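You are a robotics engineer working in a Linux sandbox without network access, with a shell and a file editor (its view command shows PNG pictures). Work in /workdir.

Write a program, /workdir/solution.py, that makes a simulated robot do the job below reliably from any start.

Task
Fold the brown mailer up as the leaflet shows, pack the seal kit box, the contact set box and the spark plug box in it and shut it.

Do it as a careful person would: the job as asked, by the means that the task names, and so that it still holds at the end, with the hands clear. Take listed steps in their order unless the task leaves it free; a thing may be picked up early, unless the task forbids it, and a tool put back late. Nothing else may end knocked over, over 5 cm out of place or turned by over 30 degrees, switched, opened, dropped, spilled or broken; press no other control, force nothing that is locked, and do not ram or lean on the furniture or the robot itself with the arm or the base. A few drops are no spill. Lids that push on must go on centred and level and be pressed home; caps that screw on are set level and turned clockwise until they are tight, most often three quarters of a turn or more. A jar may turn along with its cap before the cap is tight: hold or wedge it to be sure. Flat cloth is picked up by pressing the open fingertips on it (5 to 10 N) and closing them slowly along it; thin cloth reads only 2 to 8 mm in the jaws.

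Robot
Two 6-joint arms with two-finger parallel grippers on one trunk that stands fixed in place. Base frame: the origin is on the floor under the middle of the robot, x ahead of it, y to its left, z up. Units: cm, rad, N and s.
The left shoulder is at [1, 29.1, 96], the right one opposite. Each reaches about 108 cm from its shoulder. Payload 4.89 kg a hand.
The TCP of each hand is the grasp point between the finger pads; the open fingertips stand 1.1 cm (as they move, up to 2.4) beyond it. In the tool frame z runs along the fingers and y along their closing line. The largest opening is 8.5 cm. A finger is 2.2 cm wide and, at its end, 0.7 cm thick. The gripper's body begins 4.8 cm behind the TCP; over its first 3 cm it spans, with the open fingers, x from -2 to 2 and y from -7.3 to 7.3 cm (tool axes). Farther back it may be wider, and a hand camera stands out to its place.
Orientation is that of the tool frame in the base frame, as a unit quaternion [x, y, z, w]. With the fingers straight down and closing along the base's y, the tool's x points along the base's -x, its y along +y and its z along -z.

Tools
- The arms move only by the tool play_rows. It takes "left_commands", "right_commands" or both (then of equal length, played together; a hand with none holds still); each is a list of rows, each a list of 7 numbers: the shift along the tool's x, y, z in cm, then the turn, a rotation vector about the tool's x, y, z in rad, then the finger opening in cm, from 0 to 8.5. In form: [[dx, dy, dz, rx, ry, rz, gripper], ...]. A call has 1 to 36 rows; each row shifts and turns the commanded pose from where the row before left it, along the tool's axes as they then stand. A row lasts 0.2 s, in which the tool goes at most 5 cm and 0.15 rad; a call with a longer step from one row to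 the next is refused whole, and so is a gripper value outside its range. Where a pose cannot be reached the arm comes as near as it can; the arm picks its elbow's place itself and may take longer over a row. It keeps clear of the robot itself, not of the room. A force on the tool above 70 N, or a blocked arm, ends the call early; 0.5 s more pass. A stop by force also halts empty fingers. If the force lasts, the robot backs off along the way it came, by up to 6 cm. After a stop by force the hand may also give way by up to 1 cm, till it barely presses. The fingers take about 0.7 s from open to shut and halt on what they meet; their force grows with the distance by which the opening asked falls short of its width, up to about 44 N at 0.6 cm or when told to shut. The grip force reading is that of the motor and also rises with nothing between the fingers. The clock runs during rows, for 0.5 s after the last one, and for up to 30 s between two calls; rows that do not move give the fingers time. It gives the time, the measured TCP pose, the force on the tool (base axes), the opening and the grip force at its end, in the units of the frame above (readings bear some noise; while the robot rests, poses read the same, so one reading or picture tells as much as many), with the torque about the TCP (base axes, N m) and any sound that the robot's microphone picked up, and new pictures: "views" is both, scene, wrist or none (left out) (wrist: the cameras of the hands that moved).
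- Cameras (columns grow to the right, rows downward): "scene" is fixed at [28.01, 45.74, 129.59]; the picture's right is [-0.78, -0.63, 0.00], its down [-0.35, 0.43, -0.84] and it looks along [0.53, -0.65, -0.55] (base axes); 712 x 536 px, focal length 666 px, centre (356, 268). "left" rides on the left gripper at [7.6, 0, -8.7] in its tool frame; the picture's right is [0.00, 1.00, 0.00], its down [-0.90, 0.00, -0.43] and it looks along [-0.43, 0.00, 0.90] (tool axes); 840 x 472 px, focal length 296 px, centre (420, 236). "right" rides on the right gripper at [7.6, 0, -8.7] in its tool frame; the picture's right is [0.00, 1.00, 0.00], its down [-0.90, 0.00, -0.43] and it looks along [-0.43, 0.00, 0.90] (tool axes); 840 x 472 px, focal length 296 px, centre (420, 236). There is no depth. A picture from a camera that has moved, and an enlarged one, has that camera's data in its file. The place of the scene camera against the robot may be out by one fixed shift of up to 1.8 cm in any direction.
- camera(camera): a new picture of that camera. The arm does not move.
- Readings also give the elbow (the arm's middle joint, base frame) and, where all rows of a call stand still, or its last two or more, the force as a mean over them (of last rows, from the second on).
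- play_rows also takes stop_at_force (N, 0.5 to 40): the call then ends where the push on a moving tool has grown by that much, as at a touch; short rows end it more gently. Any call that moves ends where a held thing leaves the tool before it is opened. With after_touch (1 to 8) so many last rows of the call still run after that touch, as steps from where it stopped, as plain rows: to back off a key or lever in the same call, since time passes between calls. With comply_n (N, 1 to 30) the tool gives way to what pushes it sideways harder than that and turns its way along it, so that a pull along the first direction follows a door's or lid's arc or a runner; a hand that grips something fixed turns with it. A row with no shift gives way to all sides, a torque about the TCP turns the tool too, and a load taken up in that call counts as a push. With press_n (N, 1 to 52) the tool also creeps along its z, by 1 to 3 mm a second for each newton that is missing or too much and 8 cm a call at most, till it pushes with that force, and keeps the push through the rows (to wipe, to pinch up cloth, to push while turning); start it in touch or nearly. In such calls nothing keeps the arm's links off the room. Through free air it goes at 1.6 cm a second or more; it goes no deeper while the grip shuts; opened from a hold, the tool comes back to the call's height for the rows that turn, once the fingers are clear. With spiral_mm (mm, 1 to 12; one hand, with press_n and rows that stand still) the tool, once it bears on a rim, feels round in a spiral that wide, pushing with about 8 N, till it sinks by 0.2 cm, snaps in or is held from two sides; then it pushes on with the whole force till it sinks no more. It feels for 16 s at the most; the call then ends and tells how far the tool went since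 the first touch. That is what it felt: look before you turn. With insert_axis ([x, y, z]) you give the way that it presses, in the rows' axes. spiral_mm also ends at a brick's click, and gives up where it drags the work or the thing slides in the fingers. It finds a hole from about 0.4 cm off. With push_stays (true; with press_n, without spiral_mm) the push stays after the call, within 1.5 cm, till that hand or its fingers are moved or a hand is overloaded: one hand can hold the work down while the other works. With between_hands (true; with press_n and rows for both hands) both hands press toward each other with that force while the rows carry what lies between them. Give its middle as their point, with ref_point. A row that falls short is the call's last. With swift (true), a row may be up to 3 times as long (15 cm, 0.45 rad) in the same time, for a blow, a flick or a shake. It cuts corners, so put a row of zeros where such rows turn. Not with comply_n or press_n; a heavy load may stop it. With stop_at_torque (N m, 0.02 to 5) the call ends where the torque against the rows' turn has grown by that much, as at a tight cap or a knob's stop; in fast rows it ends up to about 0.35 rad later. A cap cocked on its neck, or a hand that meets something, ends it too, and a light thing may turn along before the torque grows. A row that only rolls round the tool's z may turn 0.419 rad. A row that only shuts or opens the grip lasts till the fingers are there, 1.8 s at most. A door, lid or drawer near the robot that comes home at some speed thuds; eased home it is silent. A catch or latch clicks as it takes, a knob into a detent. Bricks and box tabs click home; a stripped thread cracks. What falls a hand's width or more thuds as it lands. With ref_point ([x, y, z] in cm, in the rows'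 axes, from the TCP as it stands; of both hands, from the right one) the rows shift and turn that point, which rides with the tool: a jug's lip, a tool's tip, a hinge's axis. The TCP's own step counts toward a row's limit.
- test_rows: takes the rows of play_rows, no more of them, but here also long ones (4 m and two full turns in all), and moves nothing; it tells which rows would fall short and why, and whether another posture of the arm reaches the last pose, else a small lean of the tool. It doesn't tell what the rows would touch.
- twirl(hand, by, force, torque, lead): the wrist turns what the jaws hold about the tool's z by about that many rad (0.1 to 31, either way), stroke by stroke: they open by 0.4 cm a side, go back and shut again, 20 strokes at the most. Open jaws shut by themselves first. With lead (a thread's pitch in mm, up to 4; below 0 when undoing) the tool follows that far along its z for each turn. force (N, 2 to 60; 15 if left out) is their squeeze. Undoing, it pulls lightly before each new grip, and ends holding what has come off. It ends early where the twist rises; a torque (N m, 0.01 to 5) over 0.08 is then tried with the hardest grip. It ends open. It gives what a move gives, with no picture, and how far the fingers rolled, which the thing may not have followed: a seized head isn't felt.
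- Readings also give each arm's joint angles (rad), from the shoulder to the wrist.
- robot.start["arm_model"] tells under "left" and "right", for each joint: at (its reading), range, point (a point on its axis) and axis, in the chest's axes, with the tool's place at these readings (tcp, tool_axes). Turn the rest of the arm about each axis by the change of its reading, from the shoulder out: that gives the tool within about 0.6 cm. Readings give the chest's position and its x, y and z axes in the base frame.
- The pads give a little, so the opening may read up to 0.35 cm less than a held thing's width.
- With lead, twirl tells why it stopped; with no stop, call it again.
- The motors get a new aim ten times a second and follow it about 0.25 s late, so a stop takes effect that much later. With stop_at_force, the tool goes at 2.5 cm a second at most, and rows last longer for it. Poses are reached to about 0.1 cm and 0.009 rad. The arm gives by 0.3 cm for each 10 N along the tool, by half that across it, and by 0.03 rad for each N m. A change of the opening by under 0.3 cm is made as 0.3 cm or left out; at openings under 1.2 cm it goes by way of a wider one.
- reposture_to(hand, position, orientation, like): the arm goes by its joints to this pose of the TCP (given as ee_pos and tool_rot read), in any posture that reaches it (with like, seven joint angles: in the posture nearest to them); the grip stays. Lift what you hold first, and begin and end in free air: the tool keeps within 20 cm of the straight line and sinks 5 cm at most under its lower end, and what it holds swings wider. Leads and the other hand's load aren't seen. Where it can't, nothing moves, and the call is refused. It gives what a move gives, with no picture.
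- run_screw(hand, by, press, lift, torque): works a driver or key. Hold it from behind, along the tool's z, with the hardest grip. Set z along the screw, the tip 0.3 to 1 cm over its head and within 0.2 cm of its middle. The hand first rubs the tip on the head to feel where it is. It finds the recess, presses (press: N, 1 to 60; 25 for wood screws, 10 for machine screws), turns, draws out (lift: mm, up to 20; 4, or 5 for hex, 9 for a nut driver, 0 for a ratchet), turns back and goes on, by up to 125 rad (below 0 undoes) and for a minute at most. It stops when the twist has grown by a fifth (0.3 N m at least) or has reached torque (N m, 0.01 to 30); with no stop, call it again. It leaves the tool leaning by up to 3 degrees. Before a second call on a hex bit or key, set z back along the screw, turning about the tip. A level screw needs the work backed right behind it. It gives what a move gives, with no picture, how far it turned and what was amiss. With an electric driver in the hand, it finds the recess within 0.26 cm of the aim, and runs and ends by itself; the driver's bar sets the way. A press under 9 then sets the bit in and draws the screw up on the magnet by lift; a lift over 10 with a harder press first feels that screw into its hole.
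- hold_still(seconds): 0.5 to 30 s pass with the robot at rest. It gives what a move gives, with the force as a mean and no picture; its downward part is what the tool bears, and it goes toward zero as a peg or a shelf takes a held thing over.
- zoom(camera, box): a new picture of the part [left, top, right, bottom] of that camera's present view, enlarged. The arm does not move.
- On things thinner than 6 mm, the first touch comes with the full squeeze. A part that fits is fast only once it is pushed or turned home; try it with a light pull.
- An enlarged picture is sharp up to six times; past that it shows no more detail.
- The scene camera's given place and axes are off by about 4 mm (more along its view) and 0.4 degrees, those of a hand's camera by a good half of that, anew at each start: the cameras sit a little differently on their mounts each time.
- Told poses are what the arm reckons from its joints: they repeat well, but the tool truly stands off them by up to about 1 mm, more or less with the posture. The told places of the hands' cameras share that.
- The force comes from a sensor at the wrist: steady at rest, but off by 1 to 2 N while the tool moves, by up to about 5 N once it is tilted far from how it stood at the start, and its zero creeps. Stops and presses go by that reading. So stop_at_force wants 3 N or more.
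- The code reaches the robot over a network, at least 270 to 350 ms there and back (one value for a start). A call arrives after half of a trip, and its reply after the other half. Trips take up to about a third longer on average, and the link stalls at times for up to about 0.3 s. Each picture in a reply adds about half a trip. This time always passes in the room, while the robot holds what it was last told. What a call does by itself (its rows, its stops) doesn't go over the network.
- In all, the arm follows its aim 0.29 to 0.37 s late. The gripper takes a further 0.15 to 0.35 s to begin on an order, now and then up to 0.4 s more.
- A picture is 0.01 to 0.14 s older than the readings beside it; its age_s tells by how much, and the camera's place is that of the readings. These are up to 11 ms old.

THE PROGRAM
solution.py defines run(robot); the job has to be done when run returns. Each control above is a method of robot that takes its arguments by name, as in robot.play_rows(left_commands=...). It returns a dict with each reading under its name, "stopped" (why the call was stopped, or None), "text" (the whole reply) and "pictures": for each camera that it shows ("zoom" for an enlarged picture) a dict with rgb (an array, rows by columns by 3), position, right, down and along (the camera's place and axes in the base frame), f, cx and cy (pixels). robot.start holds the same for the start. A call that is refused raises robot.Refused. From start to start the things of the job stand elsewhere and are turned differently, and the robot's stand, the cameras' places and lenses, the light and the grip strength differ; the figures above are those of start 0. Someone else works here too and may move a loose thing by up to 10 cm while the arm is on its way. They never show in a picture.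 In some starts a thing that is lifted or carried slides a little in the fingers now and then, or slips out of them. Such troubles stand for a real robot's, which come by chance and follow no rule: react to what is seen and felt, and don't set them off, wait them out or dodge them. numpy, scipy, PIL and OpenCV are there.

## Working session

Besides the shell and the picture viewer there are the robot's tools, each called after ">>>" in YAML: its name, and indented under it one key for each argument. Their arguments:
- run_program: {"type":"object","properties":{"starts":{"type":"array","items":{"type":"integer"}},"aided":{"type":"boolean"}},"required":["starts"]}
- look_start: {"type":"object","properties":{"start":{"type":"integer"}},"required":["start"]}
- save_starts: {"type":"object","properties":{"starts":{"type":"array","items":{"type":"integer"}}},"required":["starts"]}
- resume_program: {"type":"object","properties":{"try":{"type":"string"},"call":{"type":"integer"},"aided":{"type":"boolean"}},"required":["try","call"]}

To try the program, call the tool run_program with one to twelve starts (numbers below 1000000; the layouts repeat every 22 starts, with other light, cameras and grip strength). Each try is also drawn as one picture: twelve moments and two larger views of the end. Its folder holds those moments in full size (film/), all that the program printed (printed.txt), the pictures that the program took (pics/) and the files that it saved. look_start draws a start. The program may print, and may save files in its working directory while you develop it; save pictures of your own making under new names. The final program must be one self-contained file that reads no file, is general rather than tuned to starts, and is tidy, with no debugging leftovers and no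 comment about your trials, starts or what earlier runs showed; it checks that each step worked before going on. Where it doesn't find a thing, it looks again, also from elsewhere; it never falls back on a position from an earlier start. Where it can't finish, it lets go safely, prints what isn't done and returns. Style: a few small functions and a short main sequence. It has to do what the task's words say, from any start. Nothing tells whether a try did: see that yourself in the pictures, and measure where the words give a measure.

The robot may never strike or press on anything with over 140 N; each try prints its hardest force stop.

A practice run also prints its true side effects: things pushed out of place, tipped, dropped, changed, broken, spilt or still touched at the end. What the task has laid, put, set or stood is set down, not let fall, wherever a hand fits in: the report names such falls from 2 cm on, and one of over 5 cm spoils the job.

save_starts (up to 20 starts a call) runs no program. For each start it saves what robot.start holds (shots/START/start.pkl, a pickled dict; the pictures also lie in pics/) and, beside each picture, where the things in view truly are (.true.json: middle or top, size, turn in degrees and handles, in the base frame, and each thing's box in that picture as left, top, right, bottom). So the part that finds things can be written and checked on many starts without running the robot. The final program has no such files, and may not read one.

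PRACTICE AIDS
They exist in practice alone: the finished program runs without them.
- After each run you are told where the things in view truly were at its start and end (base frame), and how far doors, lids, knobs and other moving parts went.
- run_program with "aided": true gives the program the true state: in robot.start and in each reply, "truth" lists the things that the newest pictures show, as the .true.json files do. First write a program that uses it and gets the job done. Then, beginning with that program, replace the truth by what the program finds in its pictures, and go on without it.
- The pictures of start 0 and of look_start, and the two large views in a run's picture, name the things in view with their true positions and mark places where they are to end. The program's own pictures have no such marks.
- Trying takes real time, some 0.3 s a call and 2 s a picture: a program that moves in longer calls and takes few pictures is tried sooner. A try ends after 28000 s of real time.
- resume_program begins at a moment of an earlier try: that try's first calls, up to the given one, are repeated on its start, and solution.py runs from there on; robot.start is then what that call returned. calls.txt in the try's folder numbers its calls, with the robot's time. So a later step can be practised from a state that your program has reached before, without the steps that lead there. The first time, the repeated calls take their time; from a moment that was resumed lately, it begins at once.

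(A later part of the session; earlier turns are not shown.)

```bash
cd /workdir/dev/f; cat d_fold.py e_pack.py
```

```text
# ---------------------------------------------------------------- folding

HOLDER = tool(0, -22, 90)
HOLD = (0, -3.3)
OVER_HOLD = at((0, -4, 10), HOLDER)
ASIDE = at((-8, 24, 16), tool())


def lift_edge(arms, flank, hinge, length, angle, side=1):
    """Get a fingertip under a flap that lies flat; flank(out, z, lean) is the fingertips' edge, out from the middle.

    The flap is first prised up by friction on its edge and let go, which leaves it bent off the table. Then the
    finger comes in lower than the edge and leans back, so that the edge slides up on it.
    """
    edge, radius = hinge + length, length - 0.38
    arc = [flank(hinge + radius * cos(a), radius * sin(a)) for a in np.linspace(0, angle, 7)[1:]]
    arms.move([flank(edge + 1, 8), flank(edge + 1, 1), flank(edge + 1, -0.12)._replace(rows=4)], side=side)
    arms.move([flank(hinge + radius, -0.12)], side=side, step=0.25)
    arms.move(arc, side=side, step=0.45)
    arms.move([flank(edge + 1.5, radius * sin(angle)), flank(edge + 1.5, 1), flank(edge + 1, 0.1)], side=side, step=1.5)
    arms.move([flank(edge - 0.3, 0.1), flank(edge - 0.65, 0.5, 12), flank(edge - 1.1, 1.1, 28), flank(edge - 1.75, 1.7, 41)],
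              side=side, step=0.5, swing=0.08)


def start_walls(job):
    """Break the creases of the back and the front wall, so that both stand up a little and can be got at.

    With the back wall held down, the front edge is lifted till the base stands upright. When the base is pressed down
    again, the front wall comes to rest on the waiting finger.
    """
    arms, v = job.arms, 2
    holder, presser, pusher, bender = tool(18, -25, 90), tool(10, -30), tool(-40), tool(-42, 15)

    def flank(out, z, lean=0):
        return at((-out, v, z), tool(-lean), spot=FLANK)

    def under(angle, rows=1):
        normal = vec(-sin(angle), 0, -cos(angle))
        return against(vec(5.65 - 15.8 * cos(angle), v, BOARD / 2 + 15.8 * sin(angle)), normal, pusher, BOARD / 2, rows)

    def base(angle):
        return onto(5.65 - 4.15 * cos(angle), 1, 4.15 * sin(angle) + BOARD, presser)

    def front(angle, radius=4.8):
        return touch("front", -5.65 - radius, 3, bender, front=angle)

    job.approach([flank(12.4, 8)], [at((8, -12, 16), tool(9, -15, 45)), onto(10.1, v, 5, holder)])
    arms.move(aide=press(10.1, v, holder, 1.5))
    lift_edge(arms, flank, -5.65, 17.05, 26)
    arms.move([under(a) for a in (14, 26, 38, 50, 62, 74, 84, 90)] + [under(90, 2)], step=2)
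    arms.move([under(70), under(50), under(30), onto(-10, 3, 0.4, tool(-42, 12))], step=3)
    arms.move(aide=[onto(10.1, v, 2, holder), onto(8, 1, 7, tool(18, -28, 45)), onto(4.5, 1, 6, presser), base(55)], step=2)
    arms.move(aide=[base(40), base(25), base(10), onto(1.35, 1, -1.2, presser, 4)], step=0.6)
    arms.move([front(30, 5.3), front(45, 5.1), front(60, 4.9), front(75), front(85)], step=0.7)
    arms.move([front(65), front(38, 5.3), at((-14, 8, 8), bender), ASIDE], step=3)
    arms.move(aide=[onto(1.5, 1, 1.5, presser, 2), onto(0.5, -3, 12, presser)])


def fold_back_wall(job):
    """Raise the lid by its wing, slide down it to the back wall and fold that nearly flat on the base."""
    arms = job.arms
    holder, lifter, upper, lower = tool(-36, -24, 10), tool(0, 35, -158), tool(14, 18, -158), tool(8, 20, -158)

    def wing(angle, behind=0):
        return at(vec(5.65 + 15.1 * cos(angle) + behind, 11.3, 15.1 * sin(angle)) + lifter[:, 2] * 2.6, lifter, spot=FLANK)

    def back(angle, radius=4.5, v=1.5, rot=lower):
        return touch("back", 5.65 + radius, v, rot, back=angle)

    job.approach([at((10, 24, 22), tool(0, 20, -120)), at((22.5, 19, 17), lifter)], [onto(-2.4, -4.5, 9, holder)])
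    arms.move([wing(18, 1.2)], press(-2.4, -3.5, holder, 1.5))
    arms.move([wing(a) for a in (22, 30, 40, 50, 60, 72, 85)]
              + [back(98, 12.5, 9.3, lifter), back(108, 11.5, 7.5, tool(8, 30, -158)), back(112, 9, 4, upper),
                 back(113, rot=upper), back(121, rot=upper)], step=1.2)
    arms.move([back(a) for a in (135, 150, 160, 172)] + [back(172)._replace(rows=3)], step=0.45)
    arms.move([back(150), back(130, rot=upper), at((7, 1.5, 4.8), upper), at((13, 6, 4), tool(8, 35, -158))], step=1.5)
    arms.move([at((15, 18, 6), tool(8, 35, -158)), at((12, 28, 14), tool(0, 10, -100)), ASIDE])
    arms.move(aide=[onto(-2.4, -3.5, 1.5, holder, 2), onto(-3.5, -6, 12, holder)])


def fold_front_wall(job):
    """Fold the front wall nearly flat on the base."""
    arms, holder, v = job.arms, tool(-8, -30), 3

    def hand(angle):
        return tool(*blend(angle, [50, 122, 165], [-42, -30, -22], [18, 24, 24]))

    def front(angle, rows=1):
        return touch("front", -10.25, v, hand(angle), rows=rows, front=angle)

    job.approach([at((-14, v + 3, 8), hand(0))], [onto(1.5, -3.5, 10, holder)])
    arms.move([at((-12.8, v, 1.8), hand(0)), front(38)], press(2.6, -1.5, holder, 1.6))
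    arms.move([front(a) for a in range(60, 151, 15)], step=0.7)
    arms.move([front(160), front(172), front(172, 3)], step=0.5)
    arms.move([front(a) for a in (150, 130, 110, 90, 70)] + [at((-13, 8, 10), hand(70))], step=2)
    arms.move([ASIDE], [onto(2.6, -1.5, 1.5, holder, 2), onto(0.5, -4, 12, holder)])


def fold_ears(job, side):
    """Fold the back ear and the front ear of one side in against their walls."""
    arms, stages = job.arms, [-30, 30, 90, 135, 175]
    leans = {"back": ([0, -5, -15, -22, -22], [48, 45, 35, 22, 15], [-10, 0, 0, 0, 0]),
             "front": ([-15, -10, 0, 8, 12], [10, 20, 30, 22, 15])}

    def hand(wall, angle):
        return tool(*blend(angle, stages, *leans[wall]))

    def ear(wall, angle, radius=3.7, height=2.2, gap=0):
        give, = blend(angle, [-35, 20, 90, 160], [0, 5, 0, -12])
        u = (5.65 + height) * (1 if wall == "back" else -1)
        return touch(wall + "_ear", u, 9.5 + radius, hand(wall, angle), gap, **{wall: 85 + give, wall + "_ear": angle})

    sweep = range(-10, 171, 15)
    job.approach([at((4, 26, 12), hand("back", 0))], [OVER_HOLD], side)
    arms.move([at((12, 20, 4), hand("back", 0)), ear("back", -52, 4.7, 1.6, 0.3)], press(*HOLD, HOLDER), side)
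    arms.move([ear("back", -30, 4.4, 1.8)] + [ear("back", a) for a in sweep], side=side, step=1.2)
    arms.move([ear("back", 150), at((1, 4.5, 3), hand("back", 170)), at((0, 5, 9), hand("back", 170)),
               at((-10, 12, 9), hand("front", -50)), ear("front", -55, 4.2, gap=0.3)], side=side, step=2.5)
    arms.move([ear("front", -30, 4.2)] + [ear("front", a) for a in sweep], side=side, step=1.2)
    arms.move([ear("front", 150), at((-1, 4.5, 3), hand("front", 170)), at((-1, 5, 10), hand("front", 170))],
              side=side, step=3)
    arms.move([ASIDE], [onto(*HOLD, 1.5, HOLDER, 2), OVER_HOLD], side)


def straighten_walls(arms, side):
    """Nudge the front and the back wall upright, so that the ears lie where the side wall rolls over them."""
    fore, hind = tool(-15, 10), tool(5, 65)

    def front(angle, rows=1):
        return touch("front", -10.2, 6, fore, rows=rows, front=angle)

    def wing(angle, v=11.9, rows=1):
        return touch("wing", 16.5, v, hind, rows=rows, back=angle, lid=-16)

    arms.move([at((-12, 12, 8), fore), front(55), front(75), front(92), front(92, 2), front(70), at((-11, 14, 9), fore),
               at((5, 22, 10), tool(0, 45)), wing(50, 17), wing(50), wing(65), wing(80), wing(94), wing(94, rows=2),
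               wing(80), wing(80, 17), at((5, 23, 10), tool(0, 30, -45))], side=side, step=3)


def raise_side(arms, side):
    """Push a flat side flap up against the ears and bend its inner wall over them."""
    def flank(out, z, lean=0):
        return at((0, out, z), tool(0, lean, -90), spot=FLANK)

    def under(angle, radius, lean=42):
        return flank(9.82 + radius * cos(angle), radius * sin(angle), lean)

    def inner(outer, bend, rot, radius):
        return touch("inner", 0, 16.3 + radius, rot, outer=outer, top=max(bend - 14, bend / 2), inner=min(14, bend / 2))

    lift_edge(arms, flank, 16, 5.95, 45, side)
    arms.move([under(13, 9.8), under(22, 8.5), under(36, 8.3), under(50, 8.3, 38)], side=side, step=1)
    arms.move([inner(65, 15, tool(0, 30, -80), 2.2), inner(88, 15, tool(0, 25, -55), 2),
               inner(90, 40, tool(0, 15, -25), 1.8), inner(90, 65, tool(0, 5), 1.8), inner(90, 85, tool(), 2)],
              side=side, step=1.2)
    arms.move([at((0, 8, 9), tool()), at((0, 9, 14), tool())], side=side, step=2)


def roll_side(job, side):
    """Roll a side wall's inner wall down over the ears, pinch the two together and press the tabs into their slots."""
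    arms, hand, seater = job.arms, "left" if side > 0 else "right", tool(1, -25, 22)

    def jaws(v, z, grip, lean_u=0, lean_v=0, rows=2):
        """The tip of the outer finger at v and z."""
        return at((-0.9, v, z), tool(lean_u, lean_v), grip, rows, (0, grip / 2, 0))

    job.approach([at((-8, 20, 14), tool())], [OVER_HOLD], side)
    arms.move(aide=press(*HOLD, HOLDER), side=side)
    if job.folds[sided("outer", side)] < 20:
        if job.folds[sided("outer", -side)] < 45:
            straighten_walls(arms, side)
        raise_side(arms, side)
    arms.move([jaws(22, 14, 4.1, 0, 25), jaws(22, 4.3, 4.1, 0, 40)], side=side)
    arms.move([jaws(10.2, 4.3, 4.1, 0, 40), jaws(10.3, 4.2, 4.1, 0, 20), jaws(10.4, 3.8, 4.1)], side=side, step=1, swing=0.08)
    arms.move([jaws(10.4, 3.1, 3.6), jaws(11.3, 3.1, 3.6, rows=3), jaws(11.3, 3.3, 3.6, -38)], side=side)
    arms.move([jaws(10.85, 3.3, 2.7, -38), jaws(10.4, 3.3, 1.8, -38)], side=side)
    height, clicks = 3.3, arms.clicks
    arms.move([jaws(9.5, height, 0, -38)], side=side)
    if arms.width(hand) > 1.2:      # the tabs have caught on the floor
        height += 0.7
        arms.move([jaws(9.5, height, 0, -38, rows=4)], side=side)
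    job.expect(0.7 < arms.width(hand) < 1.2, "the side wall is not between the jaws")
    arms.move(aide=[onto(*HOLD, 1.5, HOLDER, 2), at((1, -2, 9), tool(0, -25, 45)), onto(3, 6, 8.5, seater)]
              + press(3.1, 9.4, seater, 1.1, 6.1), side=side)
    arms.move([jaws(10.8, height, 2.6, -38, rows=3)], side=side)
    arms.move(aide=[onto(3, 9.4, 7.5, seater, 2), onto(2, 0, 11, seater)], side=side)
    arms.move([jaws(10.8, 10, 2.6, -38), ASIDE], side=side)
    job.latched[side] = job.latched[side] or arms.clicks > clicks


# ---------------------------------------------------------------- the small boxes

SHOULDER = {"left": vec(6, 42), "right": vec(6, -42)}
REACH = 88.5        # how far from the shoulder an upright hand works with ease
SQUEEZE = 0.25      # how far the jaws are told to shut past a carton's width
FOREARM = 26.6      # from the wrist to the fingertips


def distance(hand, point):
    return float(np.linalg.norm(point[:2] - SHOULDER[hand]))


def nearest_hand(point):
    return min(HANDS, key=lambda hand: distance(hand, point))


def grip_plan(box, hand):
    """How to take a box: its width across the jaws, the hand's heading and its leans along and across the box."""
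    out = box.pose[:2] - SHOULDER[hand]
    bearing = np.degrees(np.arctan2(out[1], out[0]))
    need = np.degrees(np.arcsin(np.clip((distance(hand, box.pose) - REACH) / FOREARM, 0, 1)))
    plans = []
    for width, yaw in ((box.size[1], box.pose[2]), (box.size[0], box.pose[2] + 90)):
        skew = wrap(yaw - bearing, 180)
        across = np.clip(need * sin(skew), -7, 7)
        along = (need - across * sin(skew)) / max(cos(skew), 0.2)
        if width < 6.5:
            plans.append((max(along, 30), width, bearing + skew, min(along, 36), across))
    return min(plans)[1:]


def pick(job, name):
    """Grip a box and lift it off. Returns the hand, its hold in the box's frame and the box as it lies across the jaws."""
    arms, box = job.arms, job.find(name)
    hand = nearest_hand(box.pose)
    for _ in range(4):
        width, heading, along, across = grip_plan(box, hand)
        frame, opening = vec(*box.pose[:2], heading), min(width + 2.4, 8.5)
        hold = at((0, 0, box.floor + 0.55 + 1.07 * sin(along)), tool(-along, across), width - SQUEEZE, 2)
        arms.play({hand: [raised(hold, 13, opening), raised(hold, 9, opening)]}, frame)
        planned, box = box, job.find(name, hand)
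        if np.linalg.norm(box.pose[:2] - planned.pose[:2]) < 1.5 and box.size == planned.size:
            break
    width, heading, along, across = grip_plan(box, hand)
    frame = vec(*box.pose[:2], heading)
    hold = hold._replace(tcp=at((0, 0, box.floor + 0.55 + 1.07 * sin(along)), tool(-along, across), width).tcp,
                         rot=tool(-along, across), grip=width - SQUEEZE)
    arms.play({hand: [raised(hold, 3.5, opening)]}, frame)
    job.expect(not arms.play({hand: [raised(hold, 0, opening)]}, frame, feel=8), f"a finger met the {name}")
    arms.play({hand: [hold]}, frame)
    job.expect(arms.holds(hand), f"the {name} is not between the jaws")
    arms.play({hand: [raised(hold, 3.5)]}, frame, step=2)
    return hand, at((0, 0, 0.55 + 1.07 * sin(along)), tool(-along), width - SQUEEZE), box


def raised(way, height, grip=None, u=0, v=0):
    return way._replace(tcp=way.tcp + vec(u, v, height), grip=way.grip if grip is None else grip)


def set_down(arms, hand, hold, frame, play):
    """Lower a held box till it stands, and open the jaws by so much."""
    arms.play({hand: [raised(hold, 1.2)._replace(rows=3)]}, frame, step=3)
    arms.play({hand: [raised(hold, -0.3)]}, frame, step=0.3, feel=4)
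    place, rot = arms.aim[hand]
    here = Way(place - vec(0, 0, arms.table[hand]), rot, min(hold.grip + SQUEEZE + play, 8.5), 2)
    arms.play({hand: [here]}, ROOM)
    arms.play({hand: [raised(here, 3.2)._replace(rows=3)]}, ROOM)


def outline(box, margin=0.0):
    """Points round a box's foot, in the room."""
    half = np.array(box.size[:2]) / 2 + margin
    points = np.array([(a * half[0], b * half[1]) for a in (-1, 0, 1) for b in (-1, 0, 1)])
    return to_room(box.pose, points)


def to_room(frame, points):
    return np.asarray(points, float) @ yawed(frame[2])[:2, :2].T + frame[:2]


def to_frame(frame, points):
    return (np.asarray(points, float) - frame[:2]) @ yawed(frame[2])[:2, :2]


def in_the_way(points, start, goal):
    """Whether any of these points is where the blank passes from start to goal, or where the hands work there."""
    u, v = to_frame(goal, points).T
    if np.any((np.abs(u) < 5) & (np.abs(v) < 41) | (u < 14) & (np.abs(v) < 25)):
        return True
    for frame in route(start, goal):
        u, v = to_frame(frame, points).T
        if np.any((np.abs(u) < 7.5) & (np.abs(v) < 24) | (u > -14) & (u < 29.5) & (np.abs(v) < np.where(u < 11, 19, 15))):
            return True
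    return False


def free_spot(job, name, hand, goal):
    """The nearest place in easy reach where a box is out of the way and the open hand has room round it."""
    box, others = job.boxes[name], [b.pose[:2] for other, b in job.boxes.items() if other != name]
    spots = [vec(x, y, 0) for x in np.arange(job.edge + 8, 93, 1.5) for y in np.arange(-46, 46.1, 1.5)]
    ring = np.c_[cos(np.arange(12) * 30), sin(np.arange(12) * 30)]
    for spot in sorted(spots, key=lambda spot: np.linalg.norm(spot[:2] - box.pose[:2])):
        if (distance(hand, spot) < REACH - 2 and nearest_hand(spot) == hand
                and all(np.linalg.norm(spot[:2] - other) > 10 for other in others)
                and not in_the_way(to_room(spot, ring * (max(box.size) / 2 + 1.5)), job.arms.frame, goal)
                and job.bare(to_room(spot, np.r_[ring * 3, ring * 6.5]))):
            return spot
    raise Trouble(f"no free place for the {name}")


def put_aside(job, name, goal):
    """Set a box down where it is in easy reach and out of the way."""
    box = job.find(name)
    spot = free_spot(job, name, nearest_hand(box.pose), goal)
    hand, hold, box = pick(job, name)
    job.arms.play({hand: [raised(hold, 3.5)]}, spot, step=3)
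    set_down(job.arms, hand, hold, spot, 1.6)
    job.boxes[name] = box._replace(pose=spot)


def too_far(box):
    return distance(nearest_hand(box.pose), box.pose) > REACH + 2.5


def pack(job, name):
    """Set a box down in the mailer, where the hand has room, and push it over to its place."""
    arms, (_, _, put, final) = job.arms, BOXES[name]
    if too_far(job.find(name)):
        put_aside(job, name, arms.frame)
        job.look()
    hand, hold, box = pick(job, name)
    hold = raised(hold, BOARD, u=0.4, v=put)
    clear = 12.5 + hold.grip / 2 + 3
    start = to_frame(arms.frame, box.pose[:2])
    if abs(start[1]) > clear:
        arms.play({hand: [raised(hold, 3.5, u=start[0] / 3, v=np.sign(start[1]) * clear - put)]}, step=3)
    place, rot = arms.aim[hand]
    arms.play({hand: [Way(vec(*place[:2], hold.tcp[2] + 7), rot, hold.grip, 2)]}, ROOM, step=3)
    for _ in range(3):
        arms.play({hand: [raised(hold, 7)]}, step=3)
        if job.in_place([hand]):
            break
        job.look()
    set_down(arms, hand, hold, arms.frame, 0.6)
    if final != put:
        push, half = np.sign(final - put), hold.grip / 2
        first, last = put - push * (half + 1.7), final - push * (half + 0.9)
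        arms.play({hand: [at((0.4, first, 4), tool(), rows=6), at((0.4, first, 0.9), tool(), rows=3),
                          at((0.4, last, 0.9), tool(), rows=6), at((0.4, last - push, 1.5), tool(), rows=2)]})
    arms.play({hand: [at((0, put / 2, 10), tool(), arms.grip[hand]), at((-1, 0, 15), tool(), 6)]})
    job.find(name, hand)


# ---------------------------------------------------------------- laying the blank out

PIVOT = vec(4, 0)       # the point about which the blank sweeps the smallest circle
BACK_NOOK, FRONT_NOOK, TUCK_NOOK = (5.8, 14.75), (-5.8, 14.75), (22.4, 8.3)


def route(start, goal, count=12):
    """The blank's poses on its way: first it is shifted, then it is turned."""
    first, last = to_room(start, PIVOT), to_room(goal, PIVOT)
    stations = [(first + (last - first) * part, start[2]) for part in np.linspace(0, 1, 5)]
    stations += [(last, yaw) for yaw in np.linspace(start[2], goal[2], count + 1)[1:]]
    return [vec(*(pivot - to_room(vec(0, 0, yaw), PIVOT)), yaw) for pivot, yaw in stations]


def work_place(job):
    """Where the blank is to lie: square to the robot, where both arms can lean their hands all round it."""
    x = max(62, job.edge + 8.4)
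    if 10.2 < x - job.edge < 14:       # keep the lifting finger off the table's very edge
        x = job.edge + (10.2 if x - job.edge < 12 else 14)

    def bother(goal):
        crowd = sum(in_the_way(outline(box), job.arms.frame, goal) for box in job.boxes.values())
        return crowd, abs(goal[1] - job.arms.frame[1])

    return min((vec(x, y, 0) for y in (-4, -2, 0, 2, 4)), key=bother)


def nook_plan(job, goal):
    """Two opposite inner corners of the outline by which the fingertips can take the blank toward the goal."""
    start, plans = job.arms.frame, []
    for limit in (60, 40, 25):
        yaw = start[2] - np.clip(wrap(start[2]), -limit, limit)
        frames = route(start, vec(*(to_room(goal, PIVOT) - to_room(vec(0, 0, yaw), PIVOT)), yaw), 6)
        for corner in (BACK_NOOK, TUCK_NOOK):
            for side in (1, -1):
                nooks = [vec(*corner) * (1, side), vec(*FRONT_NOOK) * (1, -side)]
                nooks.sort(key=lambda nook: -to_room(start, nook)[1])
                left, right = (np.array([to_room(frame, nook) for frame in frames]) for nook in nooks)
                reach = max(distance(hand, p) for hand, path in zip(HANDS, (left, right)) for p in path)
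                slack = min((left - right)[:, 1].min() - 14, REACH + 1 - reach,
                            min(left[:, 0].min(), right[:, 0].min()) - job.edge - 2.5)
                plans.append((slack > 0, limit if slack > 0 else 0, corner == BACK_NOOK and slack > 0, slack, nooks, frames))
    return max(plans, key=lambda plan: plan[:4])[4:]


def slide_blank(job, goal):
    """Stand a fingertip in each of two inner corners of the blank and slide it over the table."""
    arms = job.arms
    nooks, frames = nook_plan(job, goal)
    # The fingertips' narrow sides are square and their backs are bevelled; a bevel that turns the card rides up on it.
    square_to_u = (frames[-1][2] - frames[0][2]) * nooks[0].prod() >= 0
    spin, half = (0, vec(1.07, 0.62)) if square_to_u else (90, vec(0.62, 1.07))
    spin -= 180 * np.round((spin + (frames[0][2] + frames[-1][2]) / 2) / 180)

    def pin(nook, frame, play=0.12, z=-0.03, rows=1):
        spot = to_room(frame, nook + np.sign(nook) * (half + play))
        return at((*spot, z), tool(0, 0, frame[2] + spin), rows=rows)

    def pins(*stations):
        return {hand: [pin(nook, *station) for station in stations] for hand, nook in zip(HANDS, nooks)}

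    arms.play(pins((frames[0], 1.3, 12), (frames[0], 1.3, 5)), ROOM)
    job.expect(job.in_place(HANDS), "the mailer has been moved")
    arms.play(pins((frames[0], 1.3, 0.8), (frames[0], 1.3, -0.03, 3), (frames[0], 0.12, -0.03, 4)), ROOM)
    arms.play(pins(*[(frame,) for frame in frames[1:]]), ROOM, step=1.2, swing=0.06)
    arms.play(pins((frames[-1], 0.7, 0.05, 2), (frames[-1], 0.9, 10)), ROOM)
    arms.frame = frames[-1]


def feel_table(job):
    """Touch the blank with each hand, to learn the table's height as that hand reckons it."""
    arms, middle = job.arms, to_room(job.arms.frame, PIVOT - (3, 0))
    frame = vec(*middle, 0)
    arms.both([at((0, 13, 10), tool())], frame=frame)
    for hand, side in HANDS.items():
        arms.play({hand: [at((0, 6 * side, 2.5), tool())]}, frame)
        job.expect(arms.play({hand: [at((0, 6 * side, -3), tool())]}, frame, step=0.25, feel=4), "no table under the hand")
        arms.table[hand] = arms.reading(hand)[0][2] - finger_length(0) - BOARD
        arms.play({hand: [at((0, 6 * side, 3), tool(), rows=2), at((0, 13 * side, 10), tool())]}, frame)
    job.felt = True
```

```bash
cd /workdir/dev/f; cat f_lid.py g_main.py z_truth.py z_log.py
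```

```text
# ---------------------------------------------------------------- the lid

def edge_on(name, u, v, slant, grip, short=0, rows=1, **folds):
    """The jaws astride a panel, the fingers lying in its plane; slant is their angle to the panel's u."""
    point, axes = outside(name, u, v, **folds)
    along, shut = -axes @ vec(cos(slant), sin(slant), 0), -axes[:, 2]
    return Way(point - shut * BOARD / 2 - along * (short + 2.36), np.c_[np.cross(shut, along), shut, along], grip, rows)


def crease_flaps(job):
    """Fold the tuck while the other hand pinches the lid; then take one wing in each hand and fold both."""
    arms, stand = job.arms, {"back": 89, "lid": job.folds["lid"]}

    def lid(grip, short=0, rows=1):
        return edge_on("lid", 19.4, 7, 62, grip, short, rows, **stand)

    def wing(angle, grip=0, short=0, rows=1):
        return edge_on("wing", 17.3, 10.2, 48, grip, short, rows, wing=angle, **stand)

    def tuck(angle):
        return touch("tuck", 26.5, 0, tool(*blend(angle, [0, 110], [-2, -8]), 15), tuck=angle, **stand)

    job.approach([at((2, 14, 26), tool(0, 20)), at((13, 6, 25), tool(-4, 20))],
                 mirrored([at((4, 24, 20), tool(10, 40, -60), 7), lid(7, 9)]))
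    arms.move(aide=mirrored([lid(7, 0, 4)]))
    arms.move(aide=mirrored([lid(0, 0, 2)]))
    job.expect(0.15 < arms.width("right") < 0.7, "the lid is not between the jaws")
    arms.move([at((13.5, 0, 23), tool(-4, 15)), tuck(-20)])
    arms.move([tuck(a) for a in range(0, 113, 14)], step=1.2)
    arms.move([tuck(90), tuck(60), at((6, 4, 25), tool(0, 20)), at((6, 20, 23), tool(10, 35, -50), 4),
               wing(0, 4, 8), wing(0, 4, 0, 4)], step=3)
    arms.move([wing(0, rows=2)])
    arms.move(aide=mirrored([lid(2, 0, 2)]))
    arms.move(aide=mirrored([lid(2, 3.5, 3), wing(0, 2, 1.5, 3), wing(0, 2, 0, 2)]))
    arms.move(aide=mirrored([wing(0, rows=2)]))
    job.expect(all(0.15 < arms.width(hand) < 0.7 for hand in HANDS), "a wing is not between the jaws")
    arms.both([wing(a) for a in (15, 30, 45, 60, 75, 90)] + [wing(90, rows=3), wing(75), wing(60), wing(45)], swing=0.1)
    arms.both([wing(45, 2.5, rows=2)])
    arms.both([wing(45, 2.5, 8, 4)])


def lid_corner(angle, along, out=0, off=0, rows=1):
    """Open jaws over the crease of a wing: one finger holds the wing in, the other one lies on the lid."""
    axes = outside("lid", 0, 0, back=89, lid=angle)[1]
    point = outside("wing", 11.4 + along, 11.3, back=89, lid=angle, wing=100)[0] + vec(0, out, 0) - axes[:, 2] * off
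    inward, shut = axes @ vec(0, -cos(25), sin(25)), -axes @ vec(0, sin(25), cos(25))
    fingers = inward * sin(66) - axes[:, 0] * cos(66)
    across = np.cross(shut, fingers)
    return at(point, np.c_[across, shut, fingers], 3, rows, (1.07 * np.sign(across @ inward), -1.5, 0))


def shut_lid(job):
    """Bring the lid down with the wings held in, steer the tuck in behind the front wall and press the lid home.

    The lid would spring open again, so one hand always keeps it down while the other one changes its place.
    """
    arms, start, grip, stopper = job.arms, job.folds["lid"], 3.6, tool(16, -34, 90)

    def tuck(lid, angle, radius, lean=-25):
        point = outside("tuck", 22.4 + radius, 0, back=89, lid=lid, tuck=angle)[0]
        return at(point, tool(lean, 0, -90), grip, spot=(0, -grip / 2, 0))

    def top(lid, behind, lean, rows=1):
        point = outside("lid", 22.4 - behind, 0, back=89, lid=lid)[0]
        return at(point, tool(lean, 0, -90), grip, rows, (0, grip / 2, 0))

    def backstop(gap, z=3.5, rows=1):
        return touch("back", 5.65 + z, 0, stopper, gap, rows, back=89)

    leave = [lid_corner(58, 6.6, 2, 0.3, 2), lid_corner(58, 7, 8, 2)]
    job.approach([lid_corner(start, 9, 9)], mirrored([lid_corner(start, 9, 9)]))
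    arms.both([lid_corner(start, 8.3, 3.5)])
    arms.both([lid_corner(start, 8.3)], step=0.5)
    arms.both([lid_corner(a, *blend(a, [-16, 25, 58], [8.3, 6.9, 6.6])) for a in np.linspace(start, 58, 8)[1:]]
              + [lid_corner(58, 6.6, 0.5, rows=2)], step=1, swing=0.1)
    arms.move(leave + [at((-2, 16, 20), tool(0, 20, -90), grip), at((-4, 0, 19), tool(-10, 0, -90), grip),
                       tuck(42, 56, 2.5, -16)])
    arms.move([tuck(50, 56, 2.6, -20), tuck(57, 60, 2.7)], step=0.7)
    arms.move(aide=mirrored(leave) + [at((12, -12, 10), stopper), backstop(2.5, 5), backstop(0.1, rows=3)])
    arms.move([tuck(57, a, 2.7) for a in (78, 90, 104, 117)]
              + [tuck(63, 117, 2.7, -27), tuck(68, 115, 2.4, -27), tuck(73, 110, 2)], step=0.55)
    arms.move([top(76, 2.2, -10), top(80, 2, 0), top(86, 1.8, 3), top(93, 1.8, 3, 3)], step=0.5, swing=0.1)
    arms.move([at((-5.5, 0, 10), tool(0, 0, -90), grip, 4), at((-6, 20, 16), tool())],
              [backstop(2.5, 5, 3), at((10, -18, 14), tool(0, -10, 45))])


# ---------------------------------------------------------------- the job

VIEW = at((-3, 22, 25), tool())


class Job:
    """The arms, and what is known of the things on the table."""

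    def __init__(self, robot):
        self.robot, self.arms = robot, Arms(robot)
        self.folds = {name: 0.0 for name in PANELS}
        self.boxes, self.edge, self.pictures = {}, None, {}
        self.felt, self.latched = False, {1: False, -1: False}

    @staticmethod
    def expect(condition, trouble):
        if not condition:
            raise Trouble(trouble)

    def picture(self, hand):
        return self.robot.camera(camera=hand)["pictures"][hand]

    def approach(self, lead, aide, side=1):
        self.arms.move(lead, aide, side)
        self.expect(self.in_place(HANDS), "the mailer has been moved")

    def park(self, frame=None):
        arms = self.arms
        frame = vec(*arms.frame[:2], 0) if frame is None else frame
        ways = {}
        for hand, side in HANDS.items():
            view, = [VIEW] if side > 0 else mirrored([VIEW])
            ways[hand] = [view._replace(grip=arms.grip[hand] if arms.holds(hand) else 0, rows=4)]
        arms.play(ways, frame, step=4.8)
        arms.catch_up()


def attempt(job, what, action, done, tries=3, folds=None):
    """Do a step until it is seen to be done; folds are the angles that it should leave."""
    for _ in range(tries):
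        if done():
            return
        try:
            action()
        except Trouble as trouble:
            print(f"{what}: {trouble}")
            job.arms.let_go()
        job.look(folds)
    job.expect(done(), what)


def fold(job, what, action, slack, **folds):
    attempt(job, what, action, lambda: all(job.folds[name] > angle - slack for name, angle in folds.items()), folds=folds)


def lay_out(job):
    attempt(job, "feel the table", lambda: feel_table(job), lambda: job.felt)
    goal = work_place(job)
    for name in BOXES:
        attempt(job, f"move the {name} out of the way", lambda: put_aside(job, name, goal),
                lambda: not in_the_way(outline(job.find(name)), job.arms.frame, goal) and not too_far(job.find(name)))
    attempt(job, "lay the blank out", lambda: slide_blank(job, goal),
            lambda: np.all(np.abs(wrap(job.arms.frame - goal)) < (0.8, 1.5, 2)), 6)
    job.calibrate()


def fold_up(job):
    fold(job, "crease the walls", lambda: start_walls(job), 18, front=43, back=38)
    fold(job, "fold the back wall", lambda: fold_back_wall(job), 25, back=84, lid=-16, back_ear=-33, back_ear_r=-33)
    fold(job, "fold the front wall", lambda: fold_front_wall(job), 25, front=86, front_ear=-33, front_ear_r=-33)
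    for hand, side in HANDS.items():
        fold(job, f"fold the {hand} ears in", lambda: fold_ears(job, side), 32,
             **{sided(name, side): 92 for name in ("front_ear", "back_ear")})
    for hand, side in HANDS.items():
        fold(job, f"roll the {hand} wall in", lambda: roll_side(job, side), 25,
             **{sided(name, side): 90 for name in ("outer", "top", "inner")})


def packed(job, name):
    u, v = to_frame(job.arms.frame, outline(job.boxes[name])).T
    return np.all((u > -5.1) & (u < 5.6) & (np.abs(v) < 8.4))


def fill_and_shut(job):
    for name in BOXES:
        attempt(job, f"pack the {name}", lambda: pack(job, name), lambda: packed(job, name), 5)
    fold(job, "fold the wings and the tuck", lambda: crease_flaps(job), 22, wing=45, wing_r=45, tuck=55)
    fold(job, "shut the lid", lambda: shut_lid(job), 8, lid=90, wing=89, wing_r=89, tuck=90)


def run(robot):
    job = Job(robot)
    try:
        job.survey()
        lay_out(job)
        fold_up(job)
        fill_and_shut(job)
        print("The mailer is folded, packed and shut.")
    except (Trouble, robot.Refused) as trouble:
        print(f"Not done, from this step on: {trouble}")
        job.arms.let_go()


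# ======== dev: truth in place of vision
EDGES = [57,57,47,47,57,62,57,52,52,57,57,57,57,52,57,42,42,47,52,52,46,52]
MAILERS = [(67.4,-10.3),(66.4,4.2),(60,.1),(60.2,12.8),(70.9,.5),(73.5,4.7),(74.7,1.3),(69.5,6),(65.1,5),(75.5,4.8),(75.7,-7.6),(77.8,-3),(74.2,-10.7),(64.5,8.5),(78.4,17.2),(57.5,-.3),(55.6,2.8),(61.1,11.3),(69.5,13.8),(69.6,-10.5),(76.6,0),(66.4,9)]
def _boxes(self):
    for name in BOXES:
        t = self.robot.truth.get(name)
        if t and not (self.robot.fake and name in self.boxes): self.boxes[name] = Box(vec(*t['centre'][:2], t['yaw']), BOXES[name][0], round(t['centre'][2] - 74 - BOXES[name][0][2] / 2, 1))
def _look(self, expected=None, frame=None):
    self.park(frame); self.robot.fresh = set(); self.folds.update(expected or {})
    self.pictures = {h: self.picture(h) for h in HANDS}
    if self.robot.fake and self.edge: return
    self.robot.zoom(camera='scene', box=[0, 0, 20, 20])
    f, folds = self.robot.state(); folds = {k: a for k, a in folds.items() if k in [TN.get(n) for n in self.robot.fresh]}; self.arms.frame = f; self.folds.update(folds); _boxes(self)
    log('   ', f, brief({k: a for k, a in folds.items()}), '| stale:', *[v for k, v in TN.items() if k not in self.robot.fresh and v in (expected or {})])
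def _survey(self):
    _look(self, None, vec(66, 0, 0))
    self.edge = EDGES[int(np.argmin([np.hypot(*(self.arms.frame[:2] - m)) for m in MAILERS]))]
def _find(self, name, hand=None):
    if hand: self.picture(hand); _boxes(self); log('   ', name, self.boxes[name].pose)
    return self.boxes[name]
def _in_place(self, hands):
    for h in hands: self.picture(h)
    if self.robot.fake: return True
    f, _ = self.robot.state()
    return np.abs(wrap(f - self.arms.frame))[:2].max() < .6
def _calibrate(self):
    for way in (at((4, 25, 25), tool(0, 0, -75)), at((12, 21, 25), tool(0, 0, -150))):
        self.arms.both([way], step=4.8)
        for h in HANDS: self.picture(h)
    self.arms.both([at((4, 25, 25), tool(0, 0, -75)), VIEW], step=4.8)
Job.look, Job.survey, Job.find, Job.in_place, Job.calibrate = _look, _survey, _find, _in_place, _calibrate
def _bare(self, pts):
    return np.all((pts[:, 0] < np.where(pts[:, 1] < -30, 100, max(92, self.edge + 44))) & (np.abs(pts[:, 1]) < 53)) and not any(np.linalg.norm(pts - b.pose[:2], axis=1).min() < 2.5 for b in self.boxes.values())
Job.bare = _bare
def fold(job, what, action, slack, **folds):
    action(); job.look(folds)
    bad = [n for n, a in folds.items() if job.folds[n] < a - slack]
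    if bad: print('FAILED', what, bad); action(); job.look(folds); job.expect(all(job.folds[n] >= a - slack for n, a in folds.items()), what)


# ======== dev: logging
import pickle, sys, time, traceback
LOG = open('log.txt', 'w')
def log(*a):
    print(*[str(np.round(x, 2).tolist()).replace(' ', '') if isinstance(x, np.ndarray) else (round(x, 2) if isinstance(x, float) else x) for x in a], file=LOG, flush=True)
TN = {'front wall': 'front', 'back wall': 'back', 'lid': 'lid', 'tuck flap': 'tuck'}
for _a, _b in (('left', ''), ('right', '_r')):
    for _k, _v in {'front ear': 'front_ear', 'back ear': 'back_ear', 'lid wing': 'wing', 'outer wall': 'outer', 'wall top': 'top', 'inner wall': 'inner'}.items(): TN[_a + ' ' + _k] = _v + _b
def where():
    f = sys._getframe(2)
    while f and f.f_code.co_name in ('play', 'move', 'both', 'approach', 'picture', 'in_place', '<dictcomp>', '<listcomp>', '<genexpr>', 'camera', 'play_rows', 'park', 'look', 'find'): last = f; f = f.f_back
    return f'{f.f_code.co_name}:{f.f_lineno - f.f_code.co_firstlineno}' if f else '?'
class Spy:
    def __init__(s, robot):
        s.r = robot; s.start = robot.start; s.Refused = robot.Refused; s.n = 0; s.job = None; s.truth = {}; s.fresh = set(); s.take(robot.start); s.fake = type(robot).__name__ == 'Fake'
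    def take(s, r):
        for t in r.get('truth', []): k = t['name'].replace('brown mailer ', ''); s.truth[k] = t; s.fresh.add(k)
    def play_rows(s, **k):
        w = where()
        if s.fake: s.r.tag = w; s.r.job = s.job
        r = s.r.play_rows(**k); s.n += 1; a = s.job.arms; out = []; Y = yawed(a.frame[2])
        for h in HANDS:
            out.append(h[0].upper()); g = r[h + '_gripper_width']
            if h + '_commands' in k:
                p = vec(*r[h + '_ee_pos']) + Rotation.from_quat(r[h + '_tool_rot']).as_matrix()[:, 2] * finger_length(g)
                out.append((Y.T @ (p - vec(*a.frame[:2], 74))).round(1))
            out.append('F' + str((Y.T @ vec(*r[h + '_wrist_force'])).round().astype(int).tolist()).replace(' ', ''))
            if g > .1: out.append('g%.2f/%.0f' % (g, r[h + '_gripper_force']))
        extra = [l[:150] for l in r['text'].split('\n') if 'heard' in l or 'short' in l]
        log(s.n, w, 't%.0f' % r['t'], *out, (r['stopped'] or '')[:110], *extra)
        return r
    def camera(s, **k):
        w = where(); r = s.r.camera(**k); s.n += 1; s.take(r)
        if not s.fake:
            a = s.job.arms; c = k['camera']
            P = dict(r['pictures'][c]); P['png'] = cv2.imencode('.png', P.pop('rgb'))[1]
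            P.update(where=w, n=s.n, hand=c, truth={t['name'].replace('brown mailer ', ''): t for t in r.get('truth', [])}, frame=a.frame.copy(), folds=dict(s.job.folds), table=dict(a.table),
                     tool=(r.get(c + '_ee_pos') or a.reply.get(c + '_ee_pos'), r.get(c + '_tool_rot') or a.reply.get(c + '_tool_rot')))
            pickle.dump(P, open('p%03d.pkl' % s.n, 'wb'))
        return r
    def zoom(s, **k):
        r = s.r.zoom(**k); s.n += 1; s.take(r)
        if not s.fake: pickle.dump({t['name'].replace('brown mailer ', ''): t for t in r.get('truth', [])}, open('t%03d.pkl' % s.n, 'wb'))
        return r
    def __getattr__(s, k): return getattr(s.r, k)
    def state(s):
        m = s.truth.get('brown mailer')
        return (vec(*m['centre'][:2], wrap(m['yaw'] + 90)) if m else None), {TN[k]: t['now'] for k, t in s.truth.items() if 'now' in t}
def brief(f): return ' '.join('%s=%.0f' % (k.replace('_ear', 'E').replace('_r', 'R'), a) for k, a in f.items() if abs(a) > 1.5)
_init = Job.__init__
def _init2(self, robot): _init(self, robot); robot.job = self
Job.__init__ = _init2
_print = print
def print(*a, **k):
    if 'file' not in k: log('PRINT', *a)
    _print(*a, **k)
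_run = run
def run(robot):
    try: _run(Spy(robot))
    except Exception: log(traceback.format_exc()); raise
```

```bash
cd /workdir; ls runs | tail -15; cat dev/lg.sh; cat dev/fk2.py; cat dev/pm.py
```

```text
025_start45
026_start45
027_start45
028_start45
029_start45
030_start13
030_start20
031_start13
031_start16
031_start20
031_start5
032_start13
032_start16
032_start20
032_start5
#!/bin/sh
# lg.sh RUNDIR FROM_PATTERN [TO_PATTERN]
sed -n "/$2/,/${3:-ZZZZZ}/p" /workdir/runs/$1/log.txt | sed -e 's/ [LR] F\[[^]]*\] *$//' -e 's/stopped in row/STOP/; s/the force on the tool changed by as much.*/felt/; s/the commanded pose.*//' | cut -c1-170
"""offline kinematic check of the f/ program: python3 fk2.py START [v]   env X,Y"""
import sys,os,numpy as np
sys.path.insert(0,'/workdir/dev')
import fake
from fake import A,Rot
from hand import parts
from scipy.spatial import cKDTree
class Fake(fake.Fake):
    low=[]; job=None; far=0
    def reply(s):
        r=super().reply()
        for h in s.arm: r[h+'_gripper_force']=20 if 1.5<s.g[h]<5.9 and 'pick' in s.tag else 0; r[h+"_gripper_width"]=max(s.g[h],.3) if "crease" in s.tag else max(s.g[h],.9) if "roll" in s.tag else s.g[h]+.2*('pick' in s.tag)
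        return r
    def clear(s,i,near):
        W={}; f=s.job.arms.frame; Y=ns['yawed'](f[2])
        for h,a in s.arm.items():
            p,R=a.fk(a.q)[:2]; p=p+[0,0,max(0,74-(parts(s.g[h])['tip']@R.T+p)[:,2].min())]; W[h]=np.concatenate(list(parts(s.g[h]).values()))@R.T+p
            X=(W[h]-[f[0],f[1],74])@Y
            if s.tag.split(':')[0] not in('pick','set_down','put_aside','pack','slide_blank','feel_table'):
                s.low.append(X[X[:,2]<2.8][::5,:2])
            B=a.balls(a.q,s.g[h]); s.far=max(s.far,(B[:,0]+B[:,3]-np.maximum(B[:,2]-74,0)*.2).max())
            P=parts(s.g[h])
            for nm in('cam','link','body'):
                d=(P[nm]@R.T+p)[:,2].min()-74
                if d<near.get(h[0]+nm+'-table',(9,))[0]: near[h[0]+nm+'-table']=(d-.5,i)
        d=cKDTree(W['left'][::2]).query(W['right'][::2],distance_upper_bound=4)[0].min()
        if d-1.5<near.get('hands',(9,))[0]: near['hands']=(d-1.5,i)
    def play_rows(s,**k):
        s.bot=1; r=super().play_rows(**k)
        if 'stop_at_force' in k and 'feel_table' in s.tag:
            h='left' if 'left_commands' in k else 'right'; p,R=s.cmd[h]; s.cmd[h]=(A([p[0],p[1],76.67]),R); s.arm[h].q=s.arm[h].ik(*s.cmd[h])[0]
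            r=s.reply(); r['stopped']='force'
        return r
os.makedirs('/tmp/fk',exist_ok=True); os.chdir('/tmp/fk')
ns={}; exec(open('/workdir/solution.py').read(),ns)
def attempt(job,what,action,done,tries=3,folds=None):
    if what.startswith(('move','lay','feel')):
        for i in range(tries):
            if done(): break
            if f.verbose or what[:4]=='move' or i: print('  -',what)
            action(); job.look()
        else: print('NOT DONE',what)
    elif 'ONLY' not in os.environ or what.startswith('pack'):
        action(); job.look()
        if 'front wall' in what: job.folds.update(lid=-15)
        if 'roll the left' in what: job.folds.update(outer=90)
        if what.startswith('pack'): job.boxes[what[9:]]=job.boxes[what[9:]]._replace(pose=job.arms.frame)
ns['attempt']=attempt
ns['fold']=lambda job,what,action,slack,**folds:(attempt(job,what,action,None),job.folds.update(folds))
if 'X' in os.environ: ns['work_place']=lambda job:A([float(os.environ['X']),float(os.environ.get('Y',0)),0])
for n in sys.argv[1].split(','):
    f=Fake(int(n),'v' in sys.argv); print('== start',n); ns['run'](f)
    print('t %.0f calls %d far %.0f'%(f.t,f.n,f.far),f.job.arms.frame.round(1),[b.pose.round().tolist() for b in f.job.boxes.values()] if 'v' in sys.argv else '')
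if 'LOW' in os.environ:
    P=np.concatenate(f.low)
    for u in range(-20,30,3):
        m=(P[:,0]>=u)&(P[:,0]<u+3)
        if m.any(): print('u',u,'v %.0f..%.0f'%(P[m,1].min(),P[m,1].max()))
"""pm.py RUNDIR n1 n2 ... -> /tmp/m.png ; no numbers: list"""
import sys,pickle,glob,cv2,numpy as np
d='/workdir/runs/'+sys.argv[1]
def load(f):
    P=pickle.load(open(f,'rb')); P['rgb']=cv2.imdecode(P['png'],1); return P
if len(sys.argv)==2:
    print(' '.join('%d%s:%s'%(P['n'],P['hand'][0],P['where'].split(':')[0][:9]) for P in (pickle.load(open(f,'rb')) for f in sorted(glob.glob(d+'/p*.pkl')))))
else:
    ims=[cv2.putText(load(d+'/p%03d.pkl'%int(n))['rgb'][...,::-1].copy(),n,(5,25),0,.9,(0,255,255),2) for n in sys.argv[2:]]
    if len(ims)%2: ims.append(ims[0]*0)
    cv2.imwrite('/tmp/m.png',np.vstack([np.hstack(ims[i:i+2]) for i in range(0,len(ims),2)]))
```

```bash
cd /workdir; for d in runs/032_*; do echo == $d; grep -n "held thing\|PRINT\|FAILED" $d/log.txt | cut -c1-220; done
```

```text
== runs/032_start13
99:135 roll_side:16 t303 L [-0.7,9.0,3.7] F[0,-2,2] g3.75/1 R F[-2,0,3] stopped in row 6 (left hand): the held thing left the tool; the commanded pose is now the measured one
100:PRINT Not done, from this step on: stopped in row 6 (left hand): the held thing left the tool; the commanded pose is now the measured one
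== runs/032_start16
30:36 pick:20 t59 L [21.5,18.6,4.1] F[0,0,-1] g2.17/0 R F[0,0,-1] stopped in row 2 (left hand): the held thing left the tool; the commanded pose is now the measured one
31:PRINT move the spark plug box out of the way: stopped in row 2 (left hand): the held thing left the tool; the commanded pose is now the measured one
172:PRINT pack the seal kit box: the right hand fell short of its aim
175:PRINT Not done, from this step on: the right hand fell short of its aim
== runs/032_start20
224:295 shut_lid:30 t619 L [-4.5,-0.0,8.1] F[0,0,1] g3.51/0 R F[1,0,2] stopped in row 4 (left hand): the held thing left the tool; the commanded pose is now the measured one
225:PRINT Not done, from this step on: stopped in row 4 (left hand): the held thing left the tool; the commanded pose is now the measured one
== runs/032_start5
135:177 pack:11 t418 L F[0,0,0] R [6.7,-17.8,4.4] F[0,0,0] g4.15/0 stopped in row 11 (right hand): the held thing left the tool; the commanded pose is now the measured one
136:PRINT pack the seal kit box: stopped in row 11 (right hand): the held thing left the tool; the commanded pose is now the measured one
183:232 pack:11 t512 L [16.4,31.2,3.9] F[0,1,0] g2.16/0 R F[0,0,0] stopped in row 1 (left hand): the held thing left the tool; the commanded pose is now the measured one
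184:PRINT pack the spark plug box: stopped in row 1 (left hand): the held thing left the tool; the commanded pose is now the measured one
232:294 shut_lid:30 t642 L [-4.4,-0.4,7.5] F[1,0,3] g3.60/0 R F[-1,0,-2] stopped in row 6 (left hand): the held thing left the tool; the commanded pose is now the measured one
233:PRINT Not done, from this step on: stopped in row 6 (left hand): the held thing left the tool; the commanded pose is now the measured one
```

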